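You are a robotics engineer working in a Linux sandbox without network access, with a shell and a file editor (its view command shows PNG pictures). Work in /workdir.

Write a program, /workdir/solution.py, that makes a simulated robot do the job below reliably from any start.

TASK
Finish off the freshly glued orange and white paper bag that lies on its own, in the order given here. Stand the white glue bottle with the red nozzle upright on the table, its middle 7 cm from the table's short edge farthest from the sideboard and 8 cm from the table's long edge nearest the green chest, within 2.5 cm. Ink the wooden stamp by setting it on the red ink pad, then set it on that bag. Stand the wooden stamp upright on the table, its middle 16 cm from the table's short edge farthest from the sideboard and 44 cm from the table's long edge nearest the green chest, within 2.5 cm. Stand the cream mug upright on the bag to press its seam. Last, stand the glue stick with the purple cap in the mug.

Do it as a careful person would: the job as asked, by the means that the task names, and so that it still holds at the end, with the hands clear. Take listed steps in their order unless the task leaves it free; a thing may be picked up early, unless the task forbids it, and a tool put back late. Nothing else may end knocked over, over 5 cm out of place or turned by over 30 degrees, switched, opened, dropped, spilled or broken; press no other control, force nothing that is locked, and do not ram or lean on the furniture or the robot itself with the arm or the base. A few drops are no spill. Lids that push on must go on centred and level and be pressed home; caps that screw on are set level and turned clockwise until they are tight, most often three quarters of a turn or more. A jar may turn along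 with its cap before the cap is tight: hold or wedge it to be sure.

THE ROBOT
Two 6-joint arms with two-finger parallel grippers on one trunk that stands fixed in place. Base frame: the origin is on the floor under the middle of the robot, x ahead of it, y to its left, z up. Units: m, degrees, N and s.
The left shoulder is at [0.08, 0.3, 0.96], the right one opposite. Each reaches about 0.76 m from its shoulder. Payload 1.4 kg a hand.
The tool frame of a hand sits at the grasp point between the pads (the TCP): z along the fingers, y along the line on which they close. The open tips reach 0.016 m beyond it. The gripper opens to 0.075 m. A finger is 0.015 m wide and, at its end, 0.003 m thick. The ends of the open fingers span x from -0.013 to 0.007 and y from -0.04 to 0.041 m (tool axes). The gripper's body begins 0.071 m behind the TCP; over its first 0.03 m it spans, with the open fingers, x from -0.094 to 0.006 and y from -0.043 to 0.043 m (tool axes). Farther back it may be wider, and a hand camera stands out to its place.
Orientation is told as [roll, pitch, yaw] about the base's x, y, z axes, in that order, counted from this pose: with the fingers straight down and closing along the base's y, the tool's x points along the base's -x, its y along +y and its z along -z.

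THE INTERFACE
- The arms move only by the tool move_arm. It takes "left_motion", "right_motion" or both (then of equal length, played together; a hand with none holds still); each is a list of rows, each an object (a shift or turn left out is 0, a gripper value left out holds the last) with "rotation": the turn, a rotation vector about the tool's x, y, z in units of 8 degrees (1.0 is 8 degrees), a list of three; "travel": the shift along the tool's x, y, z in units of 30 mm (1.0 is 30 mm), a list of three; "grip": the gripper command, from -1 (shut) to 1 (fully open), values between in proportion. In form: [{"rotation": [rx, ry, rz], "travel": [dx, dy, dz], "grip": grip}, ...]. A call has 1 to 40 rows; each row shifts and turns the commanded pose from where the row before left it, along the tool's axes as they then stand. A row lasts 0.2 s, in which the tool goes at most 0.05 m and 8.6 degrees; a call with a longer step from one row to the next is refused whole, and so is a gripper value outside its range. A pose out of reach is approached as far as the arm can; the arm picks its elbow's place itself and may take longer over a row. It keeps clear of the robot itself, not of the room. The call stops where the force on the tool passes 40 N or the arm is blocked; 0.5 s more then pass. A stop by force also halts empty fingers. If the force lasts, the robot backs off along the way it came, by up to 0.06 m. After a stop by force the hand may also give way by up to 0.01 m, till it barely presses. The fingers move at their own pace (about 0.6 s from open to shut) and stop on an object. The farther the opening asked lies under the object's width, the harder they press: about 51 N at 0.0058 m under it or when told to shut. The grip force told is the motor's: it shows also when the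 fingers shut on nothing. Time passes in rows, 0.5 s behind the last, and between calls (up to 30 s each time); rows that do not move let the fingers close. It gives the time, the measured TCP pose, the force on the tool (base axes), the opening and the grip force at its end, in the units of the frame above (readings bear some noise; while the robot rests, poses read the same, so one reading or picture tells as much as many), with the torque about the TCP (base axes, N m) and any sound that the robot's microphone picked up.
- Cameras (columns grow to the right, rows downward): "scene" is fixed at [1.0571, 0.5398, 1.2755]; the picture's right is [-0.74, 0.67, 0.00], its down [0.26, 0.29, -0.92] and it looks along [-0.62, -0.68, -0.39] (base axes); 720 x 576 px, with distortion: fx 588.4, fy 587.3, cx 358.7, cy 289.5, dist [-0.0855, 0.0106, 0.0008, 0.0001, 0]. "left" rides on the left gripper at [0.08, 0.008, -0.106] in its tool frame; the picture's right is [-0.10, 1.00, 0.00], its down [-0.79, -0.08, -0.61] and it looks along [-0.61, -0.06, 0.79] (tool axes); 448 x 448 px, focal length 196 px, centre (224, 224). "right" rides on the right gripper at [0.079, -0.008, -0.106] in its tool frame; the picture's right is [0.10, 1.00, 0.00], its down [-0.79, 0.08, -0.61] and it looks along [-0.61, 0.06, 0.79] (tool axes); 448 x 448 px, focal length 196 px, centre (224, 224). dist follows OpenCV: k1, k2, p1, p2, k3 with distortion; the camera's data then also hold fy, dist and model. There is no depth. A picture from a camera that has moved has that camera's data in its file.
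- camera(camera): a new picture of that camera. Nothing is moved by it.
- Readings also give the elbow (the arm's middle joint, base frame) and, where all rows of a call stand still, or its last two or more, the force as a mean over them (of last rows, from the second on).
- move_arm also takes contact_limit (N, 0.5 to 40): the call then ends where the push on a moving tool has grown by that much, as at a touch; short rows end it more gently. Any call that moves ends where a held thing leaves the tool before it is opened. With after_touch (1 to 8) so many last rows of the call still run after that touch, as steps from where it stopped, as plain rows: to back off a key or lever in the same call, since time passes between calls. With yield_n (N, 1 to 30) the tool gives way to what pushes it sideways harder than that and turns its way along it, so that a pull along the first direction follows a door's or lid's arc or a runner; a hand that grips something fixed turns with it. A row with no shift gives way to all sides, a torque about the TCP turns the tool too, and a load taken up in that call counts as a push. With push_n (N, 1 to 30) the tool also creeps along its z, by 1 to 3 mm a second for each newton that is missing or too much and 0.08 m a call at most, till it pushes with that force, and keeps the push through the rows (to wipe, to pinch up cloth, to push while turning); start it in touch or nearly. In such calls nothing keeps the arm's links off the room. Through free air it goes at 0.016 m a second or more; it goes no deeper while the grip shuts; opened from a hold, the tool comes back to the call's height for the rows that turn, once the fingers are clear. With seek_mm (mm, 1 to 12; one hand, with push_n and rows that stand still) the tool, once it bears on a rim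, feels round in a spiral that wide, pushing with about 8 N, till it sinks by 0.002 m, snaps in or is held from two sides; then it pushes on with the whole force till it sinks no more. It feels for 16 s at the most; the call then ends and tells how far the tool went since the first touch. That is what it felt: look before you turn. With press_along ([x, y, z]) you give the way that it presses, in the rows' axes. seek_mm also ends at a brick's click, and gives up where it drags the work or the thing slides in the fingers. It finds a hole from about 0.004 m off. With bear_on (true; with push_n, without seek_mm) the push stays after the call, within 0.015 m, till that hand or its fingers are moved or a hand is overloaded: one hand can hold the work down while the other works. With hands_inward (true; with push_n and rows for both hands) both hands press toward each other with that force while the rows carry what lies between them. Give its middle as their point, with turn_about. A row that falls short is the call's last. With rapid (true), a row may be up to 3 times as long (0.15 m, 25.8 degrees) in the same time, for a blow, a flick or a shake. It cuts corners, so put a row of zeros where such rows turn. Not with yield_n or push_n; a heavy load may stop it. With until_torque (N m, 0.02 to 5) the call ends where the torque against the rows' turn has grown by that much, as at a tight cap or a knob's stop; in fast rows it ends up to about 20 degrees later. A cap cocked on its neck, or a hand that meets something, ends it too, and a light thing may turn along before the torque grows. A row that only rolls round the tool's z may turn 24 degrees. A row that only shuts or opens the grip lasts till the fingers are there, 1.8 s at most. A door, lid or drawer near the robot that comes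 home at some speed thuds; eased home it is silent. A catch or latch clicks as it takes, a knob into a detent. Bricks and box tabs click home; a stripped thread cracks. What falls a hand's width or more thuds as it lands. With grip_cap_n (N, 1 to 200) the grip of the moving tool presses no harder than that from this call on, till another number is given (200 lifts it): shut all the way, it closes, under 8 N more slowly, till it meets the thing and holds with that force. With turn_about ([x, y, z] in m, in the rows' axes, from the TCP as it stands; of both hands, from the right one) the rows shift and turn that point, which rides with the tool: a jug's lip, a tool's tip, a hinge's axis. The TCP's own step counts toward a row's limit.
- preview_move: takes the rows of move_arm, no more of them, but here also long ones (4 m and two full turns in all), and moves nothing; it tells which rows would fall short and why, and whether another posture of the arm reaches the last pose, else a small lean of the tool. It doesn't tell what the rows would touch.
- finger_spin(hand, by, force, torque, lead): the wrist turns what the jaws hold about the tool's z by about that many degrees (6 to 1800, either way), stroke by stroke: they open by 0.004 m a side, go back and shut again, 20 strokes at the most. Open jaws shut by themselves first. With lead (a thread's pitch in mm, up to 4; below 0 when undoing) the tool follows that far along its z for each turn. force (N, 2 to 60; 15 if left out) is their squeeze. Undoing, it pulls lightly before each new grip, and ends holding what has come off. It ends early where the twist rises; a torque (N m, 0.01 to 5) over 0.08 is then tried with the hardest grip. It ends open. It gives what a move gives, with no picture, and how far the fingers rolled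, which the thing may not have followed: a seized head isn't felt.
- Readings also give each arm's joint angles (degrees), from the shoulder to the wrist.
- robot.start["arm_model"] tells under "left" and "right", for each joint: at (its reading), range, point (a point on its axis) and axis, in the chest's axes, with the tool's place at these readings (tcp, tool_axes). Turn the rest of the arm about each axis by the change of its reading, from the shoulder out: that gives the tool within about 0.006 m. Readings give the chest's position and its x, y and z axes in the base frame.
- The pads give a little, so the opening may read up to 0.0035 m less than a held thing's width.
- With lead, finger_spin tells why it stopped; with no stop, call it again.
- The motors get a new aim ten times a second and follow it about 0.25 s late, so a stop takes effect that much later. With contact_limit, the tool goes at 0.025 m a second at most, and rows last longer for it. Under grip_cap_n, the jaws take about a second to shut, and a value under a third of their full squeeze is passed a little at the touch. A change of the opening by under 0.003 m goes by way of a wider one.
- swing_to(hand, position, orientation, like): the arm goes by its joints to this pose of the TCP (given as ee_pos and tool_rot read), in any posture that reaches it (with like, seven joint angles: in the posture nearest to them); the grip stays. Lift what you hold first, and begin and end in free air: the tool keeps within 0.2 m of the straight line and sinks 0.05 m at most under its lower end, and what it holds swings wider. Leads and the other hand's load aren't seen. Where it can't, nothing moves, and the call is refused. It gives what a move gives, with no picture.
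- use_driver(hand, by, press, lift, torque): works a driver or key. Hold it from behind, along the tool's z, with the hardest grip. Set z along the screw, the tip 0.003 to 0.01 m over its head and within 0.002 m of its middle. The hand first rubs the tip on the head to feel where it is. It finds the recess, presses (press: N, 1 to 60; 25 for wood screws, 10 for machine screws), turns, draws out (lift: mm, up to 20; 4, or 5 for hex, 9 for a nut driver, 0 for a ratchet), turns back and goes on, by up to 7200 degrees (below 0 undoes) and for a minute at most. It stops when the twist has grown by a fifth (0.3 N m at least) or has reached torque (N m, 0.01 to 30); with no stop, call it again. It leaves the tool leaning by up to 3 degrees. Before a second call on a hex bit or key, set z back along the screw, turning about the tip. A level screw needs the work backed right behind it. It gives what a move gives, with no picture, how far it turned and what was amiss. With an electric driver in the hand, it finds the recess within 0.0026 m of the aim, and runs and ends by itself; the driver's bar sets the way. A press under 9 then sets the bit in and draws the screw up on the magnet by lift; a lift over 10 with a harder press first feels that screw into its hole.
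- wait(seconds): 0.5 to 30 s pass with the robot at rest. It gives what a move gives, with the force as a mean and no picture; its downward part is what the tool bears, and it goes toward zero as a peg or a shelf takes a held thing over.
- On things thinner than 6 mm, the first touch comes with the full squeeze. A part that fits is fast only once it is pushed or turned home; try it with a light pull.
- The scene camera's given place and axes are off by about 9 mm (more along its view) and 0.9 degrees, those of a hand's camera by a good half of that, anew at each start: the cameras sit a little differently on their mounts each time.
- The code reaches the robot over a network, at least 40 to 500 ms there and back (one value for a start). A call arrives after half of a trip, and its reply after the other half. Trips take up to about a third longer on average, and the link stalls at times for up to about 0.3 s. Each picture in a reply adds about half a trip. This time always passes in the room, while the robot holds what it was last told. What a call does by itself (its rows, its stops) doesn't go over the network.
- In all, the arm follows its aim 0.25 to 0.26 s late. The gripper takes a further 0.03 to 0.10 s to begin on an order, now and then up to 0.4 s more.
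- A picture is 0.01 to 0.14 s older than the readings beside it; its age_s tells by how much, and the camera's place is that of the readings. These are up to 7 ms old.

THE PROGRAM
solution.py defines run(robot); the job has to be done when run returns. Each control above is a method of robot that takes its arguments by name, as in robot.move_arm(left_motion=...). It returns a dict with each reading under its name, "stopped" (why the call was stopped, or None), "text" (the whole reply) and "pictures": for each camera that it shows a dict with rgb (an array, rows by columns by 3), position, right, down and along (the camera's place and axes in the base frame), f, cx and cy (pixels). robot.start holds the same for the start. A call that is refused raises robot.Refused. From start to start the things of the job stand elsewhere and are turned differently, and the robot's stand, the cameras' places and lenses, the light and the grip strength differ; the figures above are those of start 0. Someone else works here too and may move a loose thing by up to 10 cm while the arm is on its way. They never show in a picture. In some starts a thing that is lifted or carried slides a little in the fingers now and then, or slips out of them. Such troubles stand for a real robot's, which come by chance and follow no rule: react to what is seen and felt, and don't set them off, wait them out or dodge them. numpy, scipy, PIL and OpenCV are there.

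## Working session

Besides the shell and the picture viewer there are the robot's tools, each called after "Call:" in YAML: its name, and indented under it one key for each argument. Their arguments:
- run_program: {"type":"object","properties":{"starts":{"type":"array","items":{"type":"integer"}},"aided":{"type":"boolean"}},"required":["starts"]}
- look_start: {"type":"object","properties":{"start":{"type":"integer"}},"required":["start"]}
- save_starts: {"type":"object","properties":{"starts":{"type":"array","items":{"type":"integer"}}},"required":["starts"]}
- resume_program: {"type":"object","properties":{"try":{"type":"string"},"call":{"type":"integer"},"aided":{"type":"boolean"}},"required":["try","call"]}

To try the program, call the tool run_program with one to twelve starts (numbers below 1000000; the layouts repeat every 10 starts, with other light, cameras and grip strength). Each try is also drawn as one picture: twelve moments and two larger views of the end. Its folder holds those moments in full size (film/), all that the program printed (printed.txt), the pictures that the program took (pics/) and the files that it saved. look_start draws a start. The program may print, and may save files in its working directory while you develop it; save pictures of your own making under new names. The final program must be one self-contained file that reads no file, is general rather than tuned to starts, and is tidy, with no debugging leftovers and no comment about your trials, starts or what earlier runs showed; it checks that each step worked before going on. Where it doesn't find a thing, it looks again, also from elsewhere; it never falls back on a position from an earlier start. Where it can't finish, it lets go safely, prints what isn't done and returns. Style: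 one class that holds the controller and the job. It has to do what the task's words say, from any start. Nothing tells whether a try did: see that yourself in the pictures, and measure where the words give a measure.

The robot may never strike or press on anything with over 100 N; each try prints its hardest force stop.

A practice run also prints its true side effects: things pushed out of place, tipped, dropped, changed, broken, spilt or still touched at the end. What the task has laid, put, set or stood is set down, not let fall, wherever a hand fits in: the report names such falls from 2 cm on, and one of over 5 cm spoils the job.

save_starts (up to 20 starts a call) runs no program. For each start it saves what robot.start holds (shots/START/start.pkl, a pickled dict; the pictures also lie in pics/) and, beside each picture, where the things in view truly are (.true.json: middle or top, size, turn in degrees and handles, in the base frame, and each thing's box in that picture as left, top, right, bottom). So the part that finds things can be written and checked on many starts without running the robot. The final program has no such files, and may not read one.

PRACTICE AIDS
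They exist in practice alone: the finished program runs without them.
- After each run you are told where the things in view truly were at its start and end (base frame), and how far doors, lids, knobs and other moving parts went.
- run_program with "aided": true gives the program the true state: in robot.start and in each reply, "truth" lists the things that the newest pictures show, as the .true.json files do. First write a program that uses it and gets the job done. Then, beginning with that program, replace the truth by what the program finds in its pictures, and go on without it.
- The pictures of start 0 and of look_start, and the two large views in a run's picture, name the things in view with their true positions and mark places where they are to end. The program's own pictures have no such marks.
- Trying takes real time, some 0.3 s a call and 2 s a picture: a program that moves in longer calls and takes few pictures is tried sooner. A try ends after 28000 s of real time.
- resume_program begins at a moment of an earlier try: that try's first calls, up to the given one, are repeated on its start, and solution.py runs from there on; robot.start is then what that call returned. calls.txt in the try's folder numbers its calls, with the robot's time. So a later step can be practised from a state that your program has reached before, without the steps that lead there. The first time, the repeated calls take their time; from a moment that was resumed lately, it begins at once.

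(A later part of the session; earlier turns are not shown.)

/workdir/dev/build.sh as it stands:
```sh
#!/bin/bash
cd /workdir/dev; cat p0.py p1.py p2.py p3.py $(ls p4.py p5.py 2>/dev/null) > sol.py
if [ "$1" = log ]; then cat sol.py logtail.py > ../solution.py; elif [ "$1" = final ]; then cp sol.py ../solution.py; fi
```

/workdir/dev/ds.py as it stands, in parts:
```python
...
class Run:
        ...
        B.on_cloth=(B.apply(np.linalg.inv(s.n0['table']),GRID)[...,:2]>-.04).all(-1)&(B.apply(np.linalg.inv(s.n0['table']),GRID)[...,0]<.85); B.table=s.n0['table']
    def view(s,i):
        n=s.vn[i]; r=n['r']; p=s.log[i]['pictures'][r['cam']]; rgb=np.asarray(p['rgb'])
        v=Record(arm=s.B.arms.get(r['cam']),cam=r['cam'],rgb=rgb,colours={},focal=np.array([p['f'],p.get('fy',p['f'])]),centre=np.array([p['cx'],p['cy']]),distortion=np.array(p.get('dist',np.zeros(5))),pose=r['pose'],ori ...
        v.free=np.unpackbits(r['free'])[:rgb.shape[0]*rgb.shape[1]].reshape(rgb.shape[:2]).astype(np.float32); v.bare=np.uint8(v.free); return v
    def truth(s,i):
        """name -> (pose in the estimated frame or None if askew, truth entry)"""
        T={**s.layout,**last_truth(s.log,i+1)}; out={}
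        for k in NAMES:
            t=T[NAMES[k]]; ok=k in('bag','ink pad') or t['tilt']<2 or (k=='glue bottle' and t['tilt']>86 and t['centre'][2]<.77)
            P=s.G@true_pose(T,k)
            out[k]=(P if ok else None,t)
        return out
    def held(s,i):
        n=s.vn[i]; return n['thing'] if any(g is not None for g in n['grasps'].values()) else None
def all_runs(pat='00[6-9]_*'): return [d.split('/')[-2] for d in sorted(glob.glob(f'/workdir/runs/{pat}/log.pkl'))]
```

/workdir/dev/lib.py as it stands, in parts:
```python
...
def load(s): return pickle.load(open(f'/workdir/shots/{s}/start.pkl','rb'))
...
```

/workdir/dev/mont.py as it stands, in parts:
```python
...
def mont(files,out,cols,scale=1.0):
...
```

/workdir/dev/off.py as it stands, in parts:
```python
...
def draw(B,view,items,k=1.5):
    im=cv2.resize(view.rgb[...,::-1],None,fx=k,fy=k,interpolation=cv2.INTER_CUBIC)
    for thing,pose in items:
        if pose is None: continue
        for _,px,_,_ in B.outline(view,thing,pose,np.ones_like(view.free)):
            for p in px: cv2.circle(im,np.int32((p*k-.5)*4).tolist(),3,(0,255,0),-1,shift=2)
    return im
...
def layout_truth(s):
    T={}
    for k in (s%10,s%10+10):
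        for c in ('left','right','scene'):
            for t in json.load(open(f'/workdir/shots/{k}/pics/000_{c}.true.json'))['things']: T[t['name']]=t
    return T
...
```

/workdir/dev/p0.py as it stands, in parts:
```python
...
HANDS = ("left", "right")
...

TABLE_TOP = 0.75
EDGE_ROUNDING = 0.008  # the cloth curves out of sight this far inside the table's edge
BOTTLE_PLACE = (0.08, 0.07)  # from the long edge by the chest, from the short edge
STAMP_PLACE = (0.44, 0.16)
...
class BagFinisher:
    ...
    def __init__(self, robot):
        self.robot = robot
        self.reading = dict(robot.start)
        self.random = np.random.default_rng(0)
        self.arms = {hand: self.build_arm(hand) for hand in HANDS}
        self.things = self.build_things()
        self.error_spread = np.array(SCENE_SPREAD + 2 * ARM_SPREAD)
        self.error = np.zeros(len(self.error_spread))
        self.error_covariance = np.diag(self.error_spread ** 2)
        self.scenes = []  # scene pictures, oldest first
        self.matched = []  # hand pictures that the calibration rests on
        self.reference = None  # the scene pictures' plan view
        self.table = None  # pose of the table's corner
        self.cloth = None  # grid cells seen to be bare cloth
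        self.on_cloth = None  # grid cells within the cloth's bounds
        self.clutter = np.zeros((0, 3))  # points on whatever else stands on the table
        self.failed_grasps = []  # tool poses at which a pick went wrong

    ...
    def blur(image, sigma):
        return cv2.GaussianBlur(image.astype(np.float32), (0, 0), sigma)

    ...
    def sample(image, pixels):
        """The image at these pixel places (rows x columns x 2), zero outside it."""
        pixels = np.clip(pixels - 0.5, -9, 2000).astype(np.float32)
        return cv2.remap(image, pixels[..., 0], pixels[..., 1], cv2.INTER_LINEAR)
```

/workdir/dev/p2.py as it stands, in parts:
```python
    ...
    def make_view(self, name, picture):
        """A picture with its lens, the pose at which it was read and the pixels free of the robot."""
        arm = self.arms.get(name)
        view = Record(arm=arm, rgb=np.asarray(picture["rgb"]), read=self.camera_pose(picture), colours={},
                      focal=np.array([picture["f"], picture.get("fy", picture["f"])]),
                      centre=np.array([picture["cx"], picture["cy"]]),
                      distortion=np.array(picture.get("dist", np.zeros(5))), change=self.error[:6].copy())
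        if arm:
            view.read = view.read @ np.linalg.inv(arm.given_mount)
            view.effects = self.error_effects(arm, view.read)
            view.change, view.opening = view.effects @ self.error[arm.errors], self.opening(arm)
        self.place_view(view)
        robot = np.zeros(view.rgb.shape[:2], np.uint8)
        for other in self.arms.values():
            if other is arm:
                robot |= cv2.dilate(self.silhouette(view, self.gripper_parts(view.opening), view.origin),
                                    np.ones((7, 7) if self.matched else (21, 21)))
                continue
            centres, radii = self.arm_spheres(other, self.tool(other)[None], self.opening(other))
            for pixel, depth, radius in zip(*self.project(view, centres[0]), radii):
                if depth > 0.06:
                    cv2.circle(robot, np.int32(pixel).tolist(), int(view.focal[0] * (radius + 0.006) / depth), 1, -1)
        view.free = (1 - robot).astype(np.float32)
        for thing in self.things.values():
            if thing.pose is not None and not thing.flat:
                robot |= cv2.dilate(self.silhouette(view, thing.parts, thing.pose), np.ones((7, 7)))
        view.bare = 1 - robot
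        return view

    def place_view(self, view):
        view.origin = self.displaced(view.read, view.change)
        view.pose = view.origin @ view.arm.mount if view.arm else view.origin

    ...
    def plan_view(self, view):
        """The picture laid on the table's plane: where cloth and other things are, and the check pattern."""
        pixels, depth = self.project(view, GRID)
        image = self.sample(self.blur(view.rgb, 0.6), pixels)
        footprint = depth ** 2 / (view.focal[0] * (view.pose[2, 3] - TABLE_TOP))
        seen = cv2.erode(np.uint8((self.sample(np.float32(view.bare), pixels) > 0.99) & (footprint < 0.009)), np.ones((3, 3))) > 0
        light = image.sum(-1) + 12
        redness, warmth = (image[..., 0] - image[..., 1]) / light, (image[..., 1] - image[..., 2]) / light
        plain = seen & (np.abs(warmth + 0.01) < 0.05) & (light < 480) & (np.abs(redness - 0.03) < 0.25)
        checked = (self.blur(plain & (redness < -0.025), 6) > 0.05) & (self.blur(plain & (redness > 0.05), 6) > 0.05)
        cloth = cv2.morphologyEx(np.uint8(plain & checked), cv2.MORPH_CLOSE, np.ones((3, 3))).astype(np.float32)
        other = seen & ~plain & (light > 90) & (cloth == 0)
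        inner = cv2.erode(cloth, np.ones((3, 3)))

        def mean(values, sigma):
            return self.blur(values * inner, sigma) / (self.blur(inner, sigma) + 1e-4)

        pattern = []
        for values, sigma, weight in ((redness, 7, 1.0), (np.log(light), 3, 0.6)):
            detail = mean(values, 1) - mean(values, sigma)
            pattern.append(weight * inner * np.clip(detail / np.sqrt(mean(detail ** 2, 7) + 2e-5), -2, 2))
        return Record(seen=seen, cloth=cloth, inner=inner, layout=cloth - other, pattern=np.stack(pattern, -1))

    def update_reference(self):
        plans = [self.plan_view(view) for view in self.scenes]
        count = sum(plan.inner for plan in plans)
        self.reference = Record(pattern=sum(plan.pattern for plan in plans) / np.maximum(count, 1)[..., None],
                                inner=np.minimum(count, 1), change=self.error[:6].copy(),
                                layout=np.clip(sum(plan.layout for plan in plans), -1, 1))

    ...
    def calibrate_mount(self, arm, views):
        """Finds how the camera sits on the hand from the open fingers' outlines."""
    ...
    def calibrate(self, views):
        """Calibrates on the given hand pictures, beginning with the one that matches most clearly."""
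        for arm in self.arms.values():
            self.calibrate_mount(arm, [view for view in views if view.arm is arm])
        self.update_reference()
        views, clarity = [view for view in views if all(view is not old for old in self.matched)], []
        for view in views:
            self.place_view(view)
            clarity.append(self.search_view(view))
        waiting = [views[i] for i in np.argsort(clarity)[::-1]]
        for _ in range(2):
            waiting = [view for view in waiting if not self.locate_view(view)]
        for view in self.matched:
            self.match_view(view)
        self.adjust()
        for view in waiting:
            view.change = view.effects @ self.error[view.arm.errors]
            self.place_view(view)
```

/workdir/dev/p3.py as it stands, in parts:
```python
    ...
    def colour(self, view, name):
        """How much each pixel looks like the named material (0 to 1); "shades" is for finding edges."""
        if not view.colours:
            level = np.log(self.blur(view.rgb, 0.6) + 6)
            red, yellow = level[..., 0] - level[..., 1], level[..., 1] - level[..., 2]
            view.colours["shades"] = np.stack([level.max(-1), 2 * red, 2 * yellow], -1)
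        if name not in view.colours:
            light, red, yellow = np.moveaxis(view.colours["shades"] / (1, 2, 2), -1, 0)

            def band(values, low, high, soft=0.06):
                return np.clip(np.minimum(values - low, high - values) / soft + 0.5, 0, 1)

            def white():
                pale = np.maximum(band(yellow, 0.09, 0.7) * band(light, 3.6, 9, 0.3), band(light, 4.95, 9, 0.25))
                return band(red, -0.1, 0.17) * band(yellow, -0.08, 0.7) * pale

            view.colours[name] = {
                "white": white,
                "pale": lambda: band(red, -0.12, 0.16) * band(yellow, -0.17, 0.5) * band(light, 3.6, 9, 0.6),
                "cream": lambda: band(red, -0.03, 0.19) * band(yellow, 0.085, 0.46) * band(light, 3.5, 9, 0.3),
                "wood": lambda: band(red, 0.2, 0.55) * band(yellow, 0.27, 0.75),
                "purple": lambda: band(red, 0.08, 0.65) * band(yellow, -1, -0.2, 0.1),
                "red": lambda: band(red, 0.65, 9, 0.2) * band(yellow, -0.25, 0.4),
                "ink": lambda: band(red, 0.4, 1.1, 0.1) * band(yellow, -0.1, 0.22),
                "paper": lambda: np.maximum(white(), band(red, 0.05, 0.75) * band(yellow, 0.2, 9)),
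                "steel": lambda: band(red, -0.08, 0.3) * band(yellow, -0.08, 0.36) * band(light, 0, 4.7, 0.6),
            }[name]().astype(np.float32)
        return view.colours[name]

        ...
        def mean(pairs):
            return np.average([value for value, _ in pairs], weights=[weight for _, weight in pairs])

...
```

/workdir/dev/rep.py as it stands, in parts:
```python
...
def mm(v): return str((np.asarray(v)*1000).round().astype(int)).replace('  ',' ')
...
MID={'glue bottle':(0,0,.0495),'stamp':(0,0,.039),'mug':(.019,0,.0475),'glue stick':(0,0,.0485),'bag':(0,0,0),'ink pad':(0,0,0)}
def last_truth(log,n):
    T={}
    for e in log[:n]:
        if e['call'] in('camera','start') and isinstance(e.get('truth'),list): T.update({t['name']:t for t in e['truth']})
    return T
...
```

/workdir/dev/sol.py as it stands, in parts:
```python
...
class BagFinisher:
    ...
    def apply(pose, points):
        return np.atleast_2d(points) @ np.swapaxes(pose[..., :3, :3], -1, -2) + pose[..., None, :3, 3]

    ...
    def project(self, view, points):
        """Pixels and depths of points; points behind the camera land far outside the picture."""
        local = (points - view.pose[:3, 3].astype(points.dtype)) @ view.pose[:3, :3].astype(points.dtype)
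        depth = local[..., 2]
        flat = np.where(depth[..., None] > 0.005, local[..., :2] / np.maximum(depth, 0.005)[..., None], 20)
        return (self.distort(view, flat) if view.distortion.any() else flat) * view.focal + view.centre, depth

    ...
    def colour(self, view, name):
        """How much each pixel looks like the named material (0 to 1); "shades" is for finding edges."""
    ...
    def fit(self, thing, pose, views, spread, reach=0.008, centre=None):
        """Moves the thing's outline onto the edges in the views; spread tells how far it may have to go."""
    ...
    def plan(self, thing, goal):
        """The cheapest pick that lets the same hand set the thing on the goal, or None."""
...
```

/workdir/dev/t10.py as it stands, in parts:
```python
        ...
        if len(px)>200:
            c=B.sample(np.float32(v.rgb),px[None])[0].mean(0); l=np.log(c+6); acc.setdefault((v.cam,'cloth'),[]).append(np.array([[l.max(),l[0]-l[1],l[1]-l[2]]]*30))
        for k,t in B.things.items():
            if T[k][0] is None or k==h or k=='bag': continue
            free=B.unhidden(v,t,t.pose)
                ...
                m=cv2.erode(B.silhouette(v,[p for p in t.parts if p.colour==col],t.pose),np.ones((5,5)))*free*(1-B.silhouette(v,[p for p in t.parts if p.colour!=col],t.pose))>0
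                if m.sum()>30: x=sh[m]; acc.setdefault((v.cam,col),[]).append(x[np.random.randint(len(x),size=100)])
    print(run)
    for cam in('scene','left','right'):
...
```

```bash
cd /workdir/dev && python - <<'E'
import pickle,json
log=pickle.load(open('/workdir/runs/007_start100/log.pkl','rb'))
seen=set()
for e in log:
    if isinstance(e.get('truth'),list):
        for t in e['truth']:
            if t['name']=='ink pad' and json.dumps(t) not in seen: seen.add(json.dumps(t)); print(t)
E
```

```text
{'name': 'ink pad', 'top': [0.653, -0.023, 0.764], 'size': [0.096, 0.058], 'yaw': -90.0}
{'name': 'ink pad', 'centre': [0.689, -0.023, 0.758], 'size': [0.11, 0.144, 0.016], 'yaw': -90.0, 'tilt': 0, 'foot_top_z': [0.75, 0.766]}
{'name': 'ink pad', 'top': [0.653, -0.022, 0.764], 'size': [0.096, 0.058], 'yaw': -90.0}
{'name': 'ink pad', 'centre': [0.689, -0.022, 0.758], 'size': [0.11, 0.144, 0.016], 'yaw': -90.0, 'tilt': 0, 'foot_top_z': [0.75, 0.766]}
```

```bash
cd /workdir/dev && sed -i "s/T.update({t\['name'\]:t for t in e\['truth'\]})/T.update({t['name']:t for t in e['truth'] if t['name']!='ink pad' or 'top' in t})/" rep.py && sed -i "s/\['things'\]: T\[t\['name'\]\]=t/['things']:\n                if t['name']!='ink pad' or 'top' in t: T[t['name']]=t/" off.py && export OMP_NUM_THREADS=1 OPENBLAS_NUM_THREADS=1; timeout 550 python t10.py
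```

```text
006_start7
  s clot 0.05 -0.01 | crea .06:.12 .21:.33 | whit -.01:.06 .11:.22 | pale .02:.07 .05:.15 | wood .27:.37 .42:.59 | ink .63:.70 .03:.07
  l clot 0.06 0.03 | crea .07:.11 .23:.27 | whit .00:.10 .19:.39 | pale -.07:.14 -.16:.19 | wood .28:.41 .45:.61 | ink .40:.81 .06:.13
  r clot 0.07 -0.01 | crea .06:.13 .17:.30 | whit .00:.10 .06:.35 | pale .03:.06 .05:.13 | wood .17:.37 .18:.57 | ink .38:.81 .03:.10
007_start100
  s clot 0.10 0.02 | crea .10:.13 .20:.28 | whit .04:.07 .11:.20 | pale .06:.14 .04:.13 | wood .28:.41 .33:.55 | ink .58:.63 .06:.08
  l clot 0.05 -0.03 | crea .04:.08 .17:.20 | whit -.00:.07 .12:.42 | pale .02:.08 .01:.09 | wood .19:.37 .24:.51 | ink .28:.84 .01:.06
  r clot 0.12 0.00 | crea .14:.18 .18:.22 | whit .06:.15 .10:.44 | pale .09:.16 .07:.14 | wood .25:.45 .15:.55 | ink .39:.86 .03:.10
007_start102
  s clot 0.05 -0.05 | crea .04:.10 .13:.27 | whit -.01:.01 .06:.31 | pale .01:.07 -.01:.09 | wood .24:.35 .33:.49 | ink .49:.55 -.01:.01
  l clot 0.04 -0.04 | crea .05:.12 .16:.24 | whit -.02:.07 .03:.29 | pale -.01:.13 .00:.14 | wood .24:.38 .28:.49 | ink .63:.99 -.00:.07
  r clot 0.05 -0.07 | crea .04:.11 .10:.24 | whit -.02:.03 -.01:.15 | pale -.00:.08 -.03:.11 | wood .25:.36 .35:.49 | ink .33:.77 -.03:.02
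007_start104
  s clot 0.13 0.09 | crea .11:.15 .31:.43 | whit .06:.11 .22:.33 | pale .12:.18 .17:.32 | wood .31:.44 .48:.74 | ink .65:.72 .14:.16
  l clot 0.08 0.05 | crea .09:.14 .26:.30 | whit .03:.08 .18:.25 | pale .06:.19 .12:.27 | wood .29:.43 .45:.64 | ink .36:1.07 .09:.15
  r clot 0.10 0.06 | crea .10:.17 .25:.32 | whit .03:.12 .16:.33 | pale .07:.18 .12:.23 | wood .27:.44 .37:.67 | ink .55:1.06 .11:.19
007_start108
  s clot 0.11 0.00 | crea .10:.16 .19:.33 | whit .03:.08 .10:.20 | pale .09:.18 .06:.22 | wood .24:.42 .28:.56 | ink .53:.58 .04:.05
  l clot 0.07 -0.03 | crea .07:.12 .17:.26 | whit .03:.05 .11:.41 | pale .05:.12 .02:.14 | wood .25:.32 .33:.46 | ink .89:1.16 .04:.08
  r clot 0.08 -0.02 | crea .06:.11 .15:.21 | whit -.01:.03 .01:.20 | pale .03:.09 .02:.09 | wood .17:.35 .17:.48 | ink .42:1.07 .02:.08
```

```bash
cd /workdir/dev && cat > t11.py <<'E'
from ds import *
# show the wrong search results of a run: picture crops with the outline and the colour mask
ims=[]
for run in sys.argv[1:]:
    R=Run(run); B=R.B
    for n in R.notes:
        if n['name']=='search' and n['n']>R.n0['n'] and n['r'][0] is not None and n['r'][1]>.6:
            k=n['thing']; t=B.things[k]; i=n['n']-1; tr=R.truth(i)[k][1]; P=n['r'][0]
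            e=np.linalg.norm(B.apply(P,np.array(MID[k]))[0]-B.apply(R.G,np.array(tr.get('centre') or tr['top']))[0])
            if e>.02:
                vs=[R.view(j) for j in R.idx if j<=i][-2:]; print(run,i,k,round(n['r'][1],2),mm(e),round(P[2,2],1),[v.cam for v in vs])
                for v in vs:
                    c=B.project(v,B.apply(P,t.middle))[0][0]; im=draw(B,v,[(t,P)],2); m=cv2.resize(np.uint8(255*B.colour(v,t.parts[0].colour)*v.free),None,fx=2,fy=2)
                    x,y=np.int32(np.clip(c*2-110,0,np.array(im.shape[1::-1])-220)); a=im[y:y+220,x:x+220].copy(); cv2.putText(a,str(v.i),(4,18),0,.6,(255,255,0),2); ims+=[a,cv2.cvtColor(m[y:y+220,x:x+220],cv2.COLOR_GRAY2BGR)]
st=max(1,len(ims)//4//10); mont([x for j in range(0,len(ims),4*st) for x in ims[j:j+4]][:40],'a.png',8)
E
export OMP_NUM_THREADS=1 OPENBLAS_NUM_THREADS=1; timeout 550 python t11.py 007_start100 007_start102 007_start108 | cut -c10-
```

```text
100 83 stamp 0.69 188 0.0 ['scene', 'right']
100 115 stamp 0.71 213 0.0 ['scene', 'right']
100 120 stamp 0.8 75 -0.2 ['left', 'scene']
100 137 stamp 0.77 111 0.0 ['scene', 'right']
100 156 stamp 0.62 65 -0.2 ['scene', 'left']
100 216 stamp 0.68 203 0.0 ['scene', 'right']
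100 228 stamp 0.77 158 -0.2 ['scene', 'left']
102 83 stamp 0.76 129 0.0 ['scene', 'left']
102 93 stamp 0.68 138 -0.2 ['scene', 'left']
102 128 stamp 0.64 123 0.0 ['scene', 'left']
102 139 glue bottle 0.77 21 1.0 ['left', 'scene']
108 116 ink pad 0.77 698 1.0 ['right', 'scene']
108 120 ink pad 0.74 695 1.0 ['right', 'scene']
108 133 ink pad 0.77 696 1.0 ['right', 'scene']
108 141 ink pad 0.76 695 1.0 ['right', 'scene']
```

View /workdir/dev/a.png

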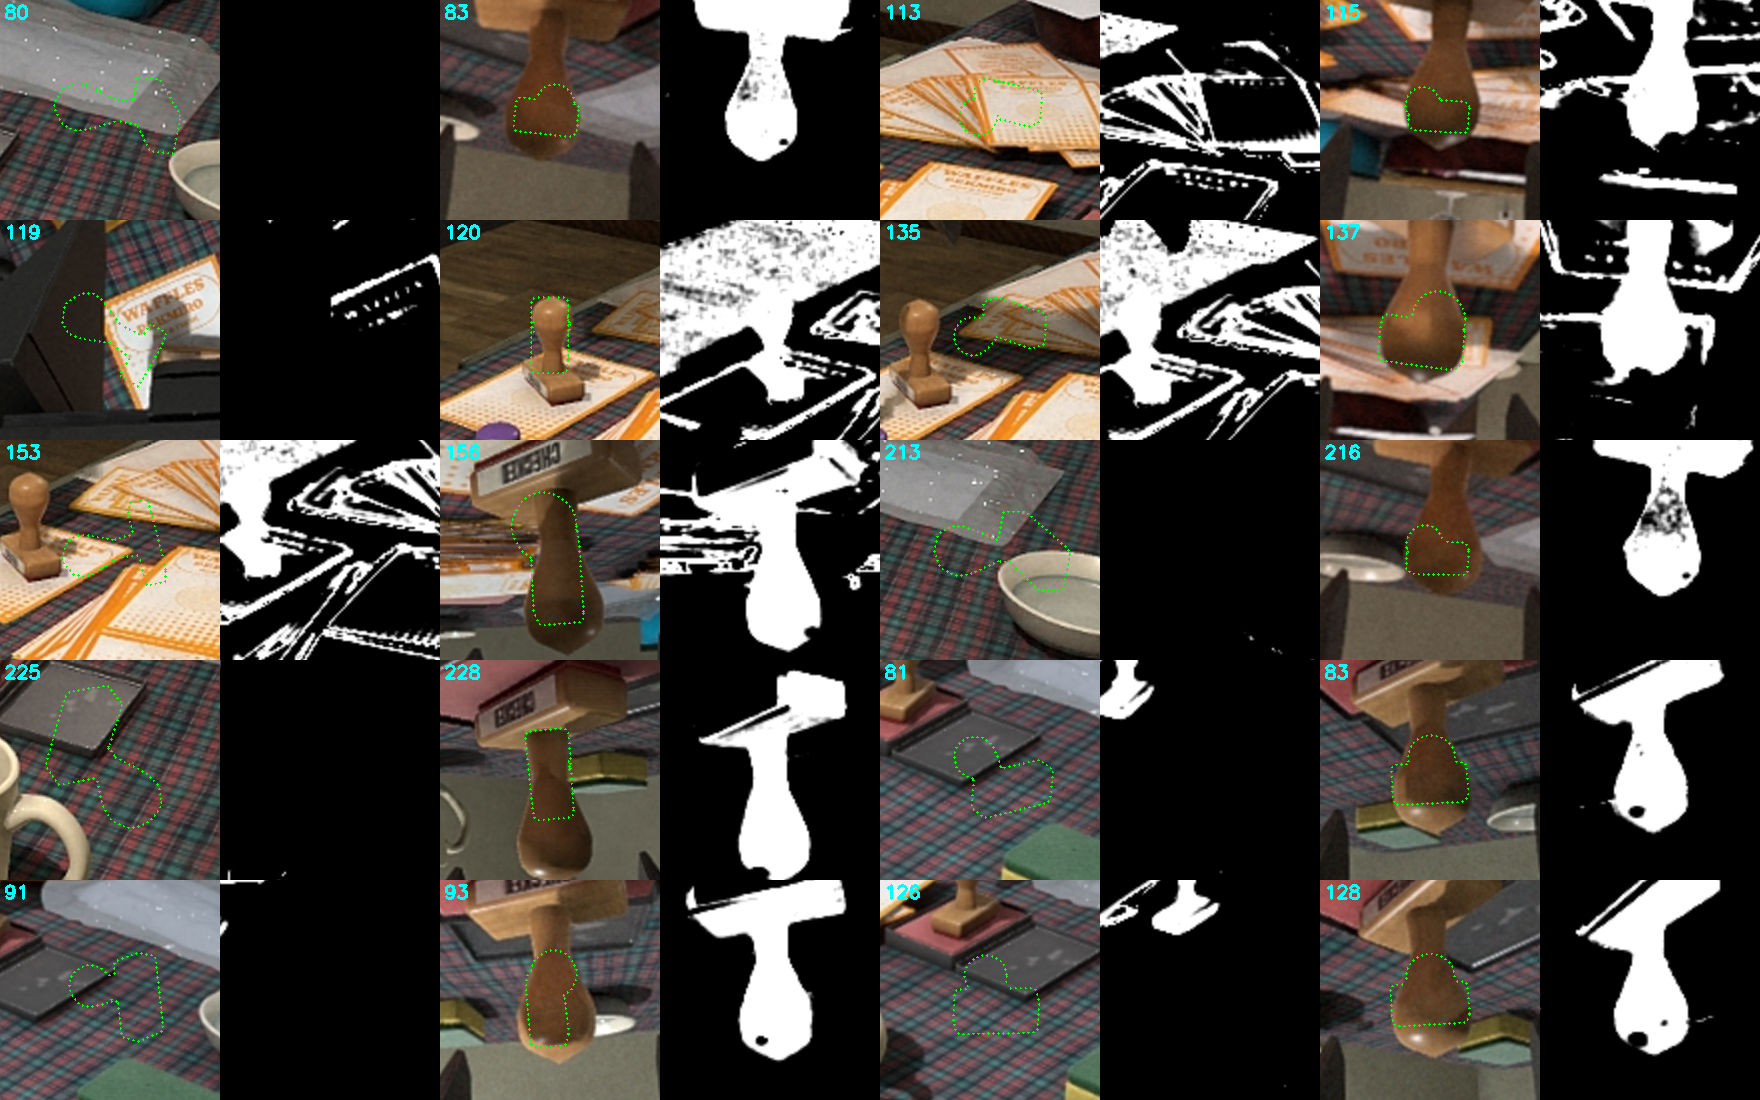

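```bash
cd /workdir/dev && cat > t12.py <<'E'
from ds import *
# closest hand views of a resting thing with the model fitted from the truth
k=sys.argv[1]; items=[]
for run in all_runs():
    R=Run(run); B=R.B; t=B.things[k]; c=[]
    for i in R.idx:
        T=R.truth(i)
        if R.vn[i]['r']['cam']=='scene' or T[k][0] is None or R.held(i)==k: continue
        d=np.linalg.norm(R.vn[i]['r']['pose'][:3,3]-B.apply(T[k][0],t.middle)[0]); c.append((d,i))
    for d,i in sorted(c)[:9:3]:
        v=R.view(i); T=R.truth(i)
        for n,x in B.things.items(): x.pose=T[n][0] if T[n][0] is not None else R.vn[i]['poses'][n]
        P,q=B.fit(t,T[k][0],[v],[.004]*3+[.04,.04,.1]); cc=B.project(v,B.apply(P,t.middle))[0][0]; v.rgb=np.uint8(255*(v.rgb/255.)**.7); z=float(sys.argv[2]); im=draw(B,v,[(t,P)],z)
        x,y=np.int32(np.clip(cc*z-200,0,np.array(im.shape[1::-1])-400)); a=im[y:y+400,x:x+400].copy(); cv2.putText(a,f'{run[-3:]} {i} q{q or 0:.2f}',(4,18),0,.6,(255,255,0),2); items.append(a)
mont(items[:12],'a.png',4)
E
export OMP_NUM_THREADS=1 OPENBLAS_NUM_THREADS=1; timeout 550 python t12.py stamp 2.4
```

```text
(no output)
```

View /workdir/dev/a.png

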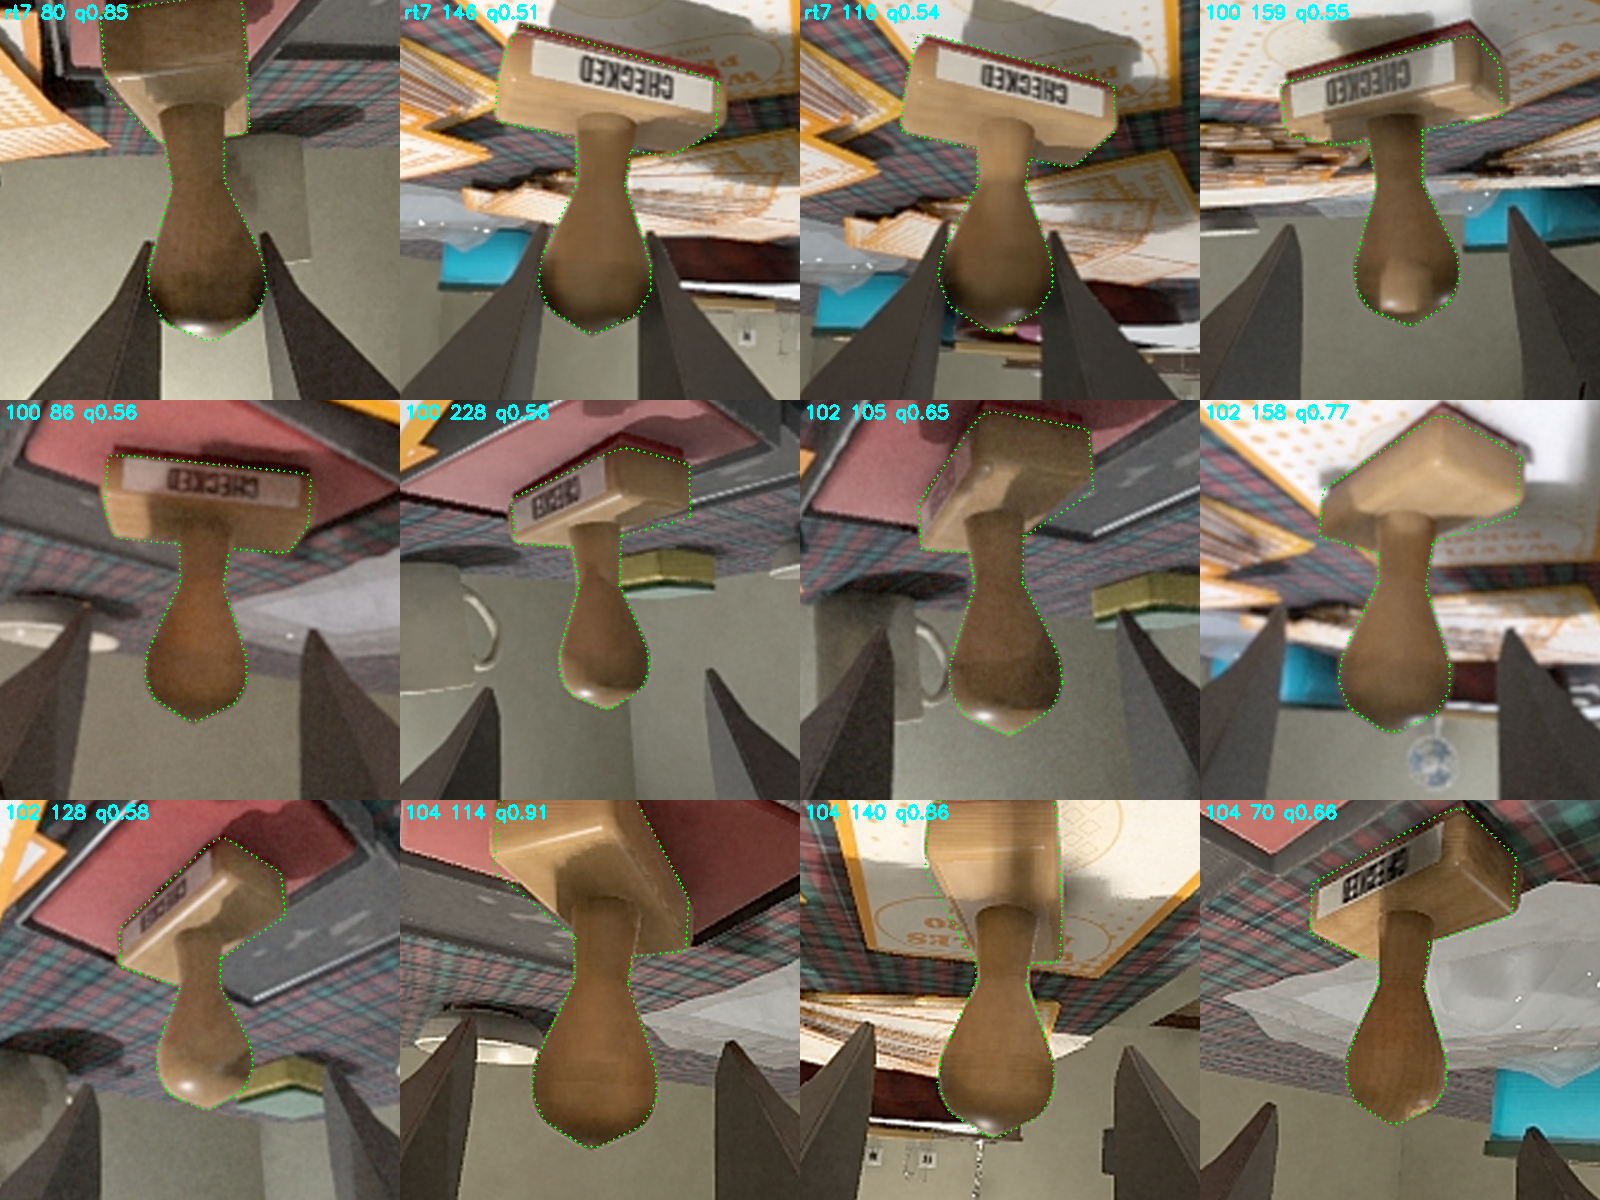

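```bash
cd /workdir/dev && export OMP_NUM_THREADS=1 OPENBLAS_NUM_THREADS=1; sed -i 's/sorted(c)\[:9:3\]/sorted(c)[:int(sys.argv[3]):3]/' t12.py; timeout 550 python t12.py "glue bottle" 1.7 3 && cp a.png b1.png && timeout 550 python t12.py "glue stick" 2 3 && cp a.png b2.png && timeout 550 python t12.py "ink pad" 1.5 3 && python - <<'E'
import cv2,numpy as np
def row(f):
    im=cv2.imread(f); return np.hstack([im[:400],im[400:800,:400]])
cv2.imwrite('a.png',cv2.resize(np.vstack([row('b1.png'),row('b2.png'),row('a.png')]),None,fx=.9,fy=.9,interpolation=cv2.INTER_AREA))
E
```

```text
(no output)
```

View /workdir/dev/a.png

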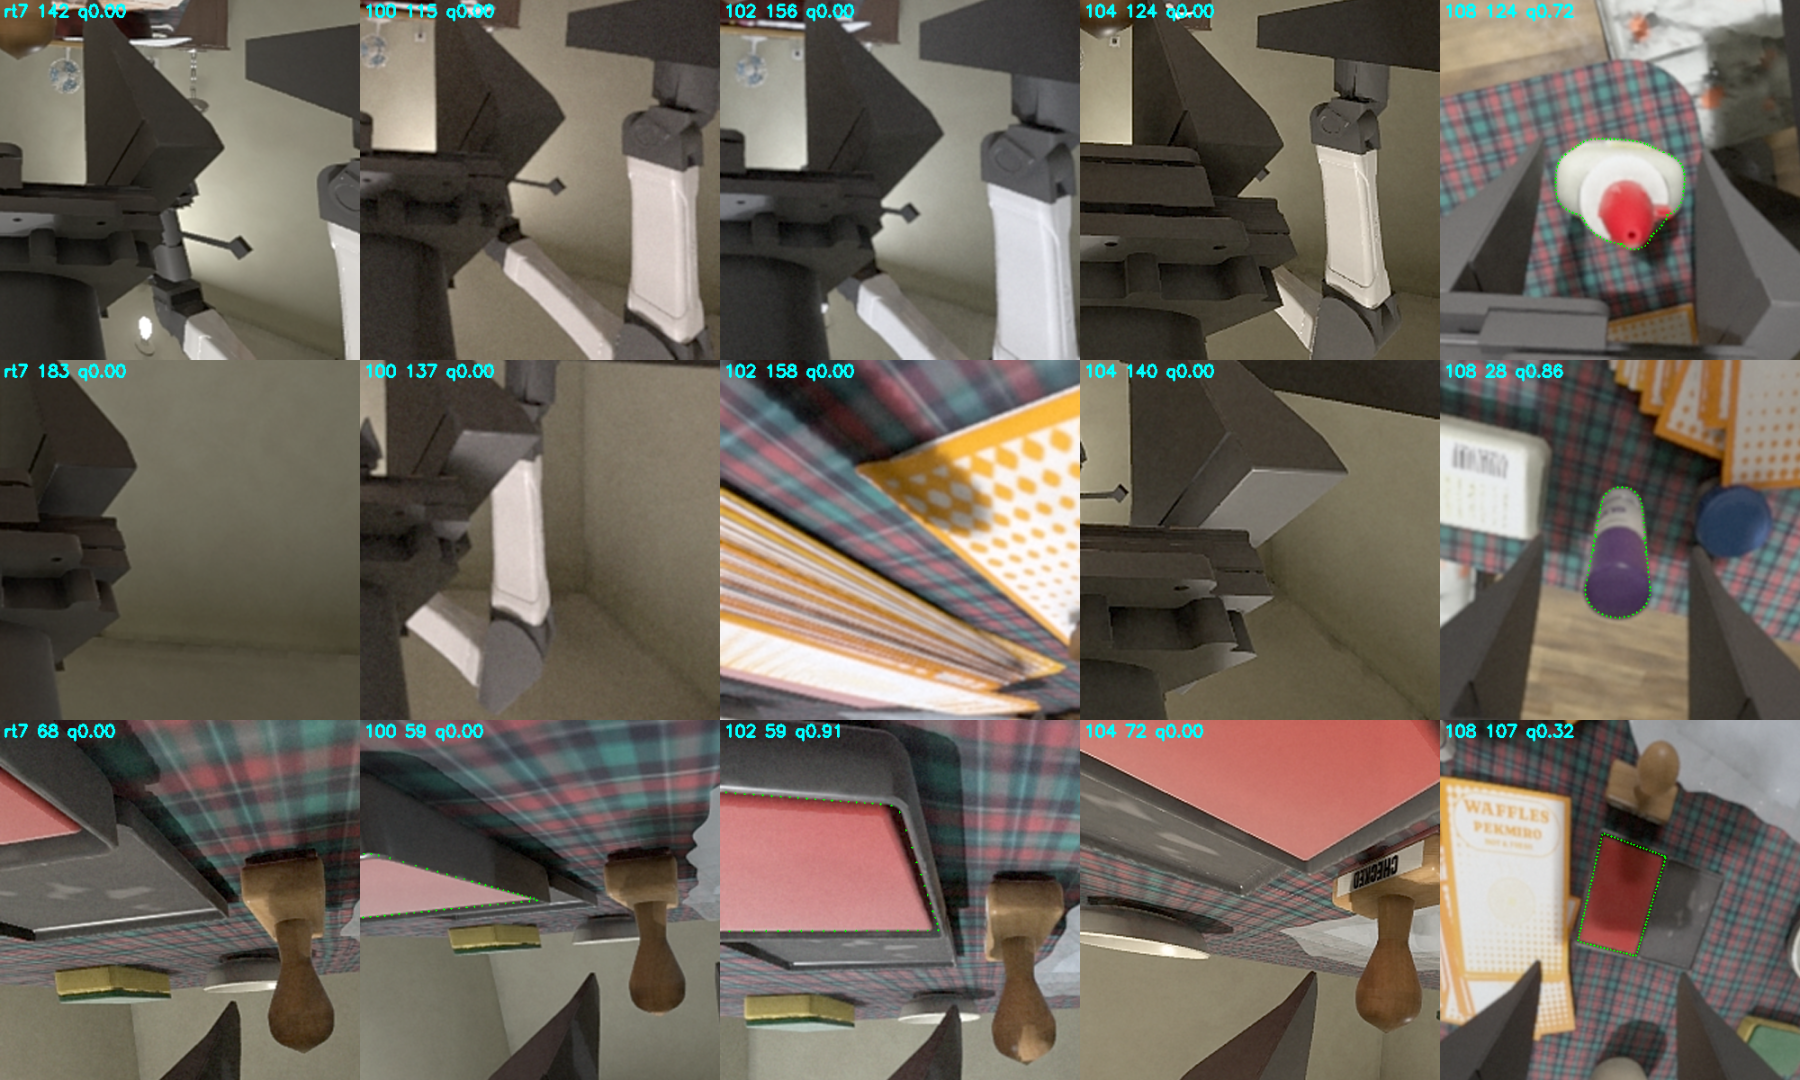

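```bash
cd /workdir/dev && mkdir -p old2 && cp p?.py old2/ && python - <<'E'
import re
def sub(f,a,b,n=1):
    s=open(f).read(); assert s.count(a)>=1,(f,a); open(f,'w').write(s.replace(a,b) if n==0 else s.replace(a,b,n))
sub('p0.py','TABLE_TOP = 0.75\n','TABLE_TOP = 0.75\nCLOTH_HUE = np.array([1.08, 1.0, 1.0])  # the checked cloth\'s mean red, green and blue, in proportion\n')
sub('p0.py','''        self.scenes = []  #''','''        self.gains = {camera: np.ones(3) for camera in ("scene",) + HANDS}  # white balance
        self.scenes = []  #''')
sub('p2.py','view = Record(arm=arm, rgb=','view = Record(camera=name, arm=arm, rgb=')
sub('p2.py','''    def place_view(self, view):''','''    def balanced(self, view):
        """The picture without its grain and its camera's colour cast, which burnt-out pixels do not have."""
        image = self.blur(view.rgb, 0.6)
        unburnt = np.clip((255 - image.min(-1, keepdims=True)) / 60, 0, 1)
        return image * (1 + np.float32(self.gains[view.camera] - 1) * unburnt)

    def place_view(self, view):''')
sub('p2.py','image = self.sample(self.blur(view.rgb, 0.6), pixels)','image = self.sample(self.balanced(view), pixels)')
sub('p2.py','return Record(seen=seen, cloth=cloth, inner=inner,','return Record(image=image, seen=seen, inner=inner,')
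sub('p2.py','''    def update_reference(self):''','''    def balance(self, views):
        """Sets each camera's gains so that it sees the cloth in its usual hue."""
        for camera, gains in self.gains.items():
            plans = [self.plan_view(view) for view in views if view.camera == camera]
            cloth = np.concatenate([plan.image[plan.inner > 0] for plan in plans])
            if len(cloth) > 1000:
                gains *= CLOTH_HUE * cloth[:, 1].mean() / cloth.mean(0)
        for view in views:
            view.colours = {}

    def update_reference(self):''')
sub('p2.py','''        for arm in self.arms.values():
            self.calibrate_mount(''','''        for _ in range(2):
            self.balance(views + self.scenes)
        for arm in self.arms.values():
            self.calibrate_mount(''')
sub('p3.py','level = np.log(self.blur(view.rgb, 0.6) + 6)','level = np.log(self.balanced(view) + 6)')
sub('ds.py',"v=Record(arm=s.B.arms.get(r['cam']),cam=r['cam'],","v=Record(arm=s.B.arms.get(r['cam']),cam=r['cam'],camera=r['cam'],")
sub('ds.py',"    def view(s,i):","        V=[s.view(i) for i in s.vn if i<s.n0['n']]; B.balance(V); B.balance(V); s.survey=V\n    def view(s,i):")
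s=open('t10.py').read()
s=s.replace("c=B.sample(np.float32(v.rgb),px[None])","c=B.sample(B.balanced(v),px[None])")
s=s[:s.index("    print(run)")].replace("for run in all_runs():\n    R=Run(run); B=R.B; acc={}","acc={}\nfor run in all_runs():\n    R=Run(run); B=R.B; print(run,*B.gains.values())").replace("acc.setdefault((v.cam,col),[])","acc.setdefault((v.cam=='scene',col),[])").replace("(v.cam,'cloth')","(v.cam=='scene','cloth')").replace(" or k=='bag'","")
s+='''for col in ('cloth','cream','white','pale','wood','ink','purple','red','paper'):
    for sc in (1,0): print(col,'scene' if sc else 'hand',*np.percentile(np.concatenate(acc[sc,col]),[3,10,50,90,97],axis=0).T)
'''
open('t10.py','w').write(s)
E
grep -n "\.cloth\b" p*.py | grep plan; ./build.sh; export OMP_NUM_THREADS=1 OPENBLAS_NUM_THREADS=1; timeout 550 python t10.py
```

```text
p3.py:255:        self.cloth = np.max([self.plan_view(view).inner for view in views], 0) > 0
006_start7 [1.02 1.   0.99] [1.   1.   1.03] [1.01 1.   0.99]
007_start100 [0.97 1.   1.02] [1.03 1.   0.96] [0.93 1.   1.  ]
007_start102 [1.03 1.   0.95] [1.03 1.   0.95] [1.03 1.   0.92]
007_start104 [0.97 1.   1.11] [0.98 1.   1.05] [0.96 1.   1.07]
007_start108 [0.96 1.   1.  ] [1.01 1.   0.97] [1.   1.   0.97]
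cloth scene [4.23 4.24 4.31 4.38 4.4 ] [0.06 0.07 0.07 0.07 0.08] [-0. -0.  0.  0.  0.]
cloth hand [4.06 4.13 4.33 4.47 4.52] [0.05 0.06 0.07 0.08 0.1 ] [-0.   -0.    0.    0.01  0.01]
cream scene [4.23 4.42 4.87 5.34 5.43] [0.05 0.06 0.09 0.13 0.16] [0.15 0.18 0.24 0.34 0.36]
cream hand [3.83 4.22 4.65 5.13 5.36] [0.05 0.06 0.1  0.14 0.17] [0.14 0.18 0.22 0.29 0.34]
white scene [4.04 4.34 4.97 5.41 5.46] [-0.01  0.    0.02  0.07  0.1 ] [0.06 0.1  0.16 0.28 0.4 ]
white hand [3.78 4.12 4.74 5.44 5.52] [-0.02 -0.01  0.03  0.1   0.16] [0.01 0.04 0.15 0.38 0.54]
pale scene [4.13 4.37 4.84 5.33 5.43] [0.03 0.03 0.07 0.15 0.21] [-0.1   0.02  0.1   0.2   0.24]
pale hand [3.94 4.26 4.69 5.23 5.37] [0.01 0.02 0.06 0.14 0.22] [-0.08  0.03  0.1   0.18  0.23]
wood scene [3.89 4.13 4.81 5.22 5.31] [0.12 0.24 0.32 0.4  0.45] [0.13 0.33 0.48 0.62 0.71]
wood hand [3.92 4.17 4.75 5.24 5.35] [0.07 0.19 0.31 0.41 0.45] [0.1  0.21 0.47 0.59 0.66]
ink scene [4.34 4.79 5.18 5.3  5.31] [0.48 0.51 0.58 0.69 0.73] [0.03 0.04 0.05 0.08 0.13]
ink hand [4.07 4.42 5.16 5.29 5.37] [0.18 0.35 0.71 1.05 1.17] [0.03 0.04 0.06 0.12 0.17]
purple scene [3.86 3.94 4.45 4.92 5.06] [0.27 0.32 0.37 0.41 0.44] [-0.58 -0.57 -0.48 -0.28 -0.14]
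purple hand [3.74 3.92 4.4  5.05 5.17] [0.13 0.23 0.34 0.39 0.42] [-0.59 -0.57 -0.46 -0.24 -0.07]
red scene [4.39 4.54 5.04 5.28 5.37] [0.78 1.19 1.57 1.73 1.78] [-0.11 -0.09 -0.01  0.2   0.28]
red hand [3.54 4.08 4.62 5.32 5.4 ] [0.03 0.38 1.31 1.8  1.95] [-0.23 -0.14  0.05  0.18  0.23]
paper scene [4.37 4.56 5.45 5.53 5.56] [0.02 0.03 0.09 0.25 0.34] [0.01 0.04 0.14 0.37 0.54]
paper hand [4.08 4.49 5.41 5.53 5.56] [-0.16  0.    0.07  0.34  0.45] [-0.03  0.01  0.11  0.55  0.93]
```

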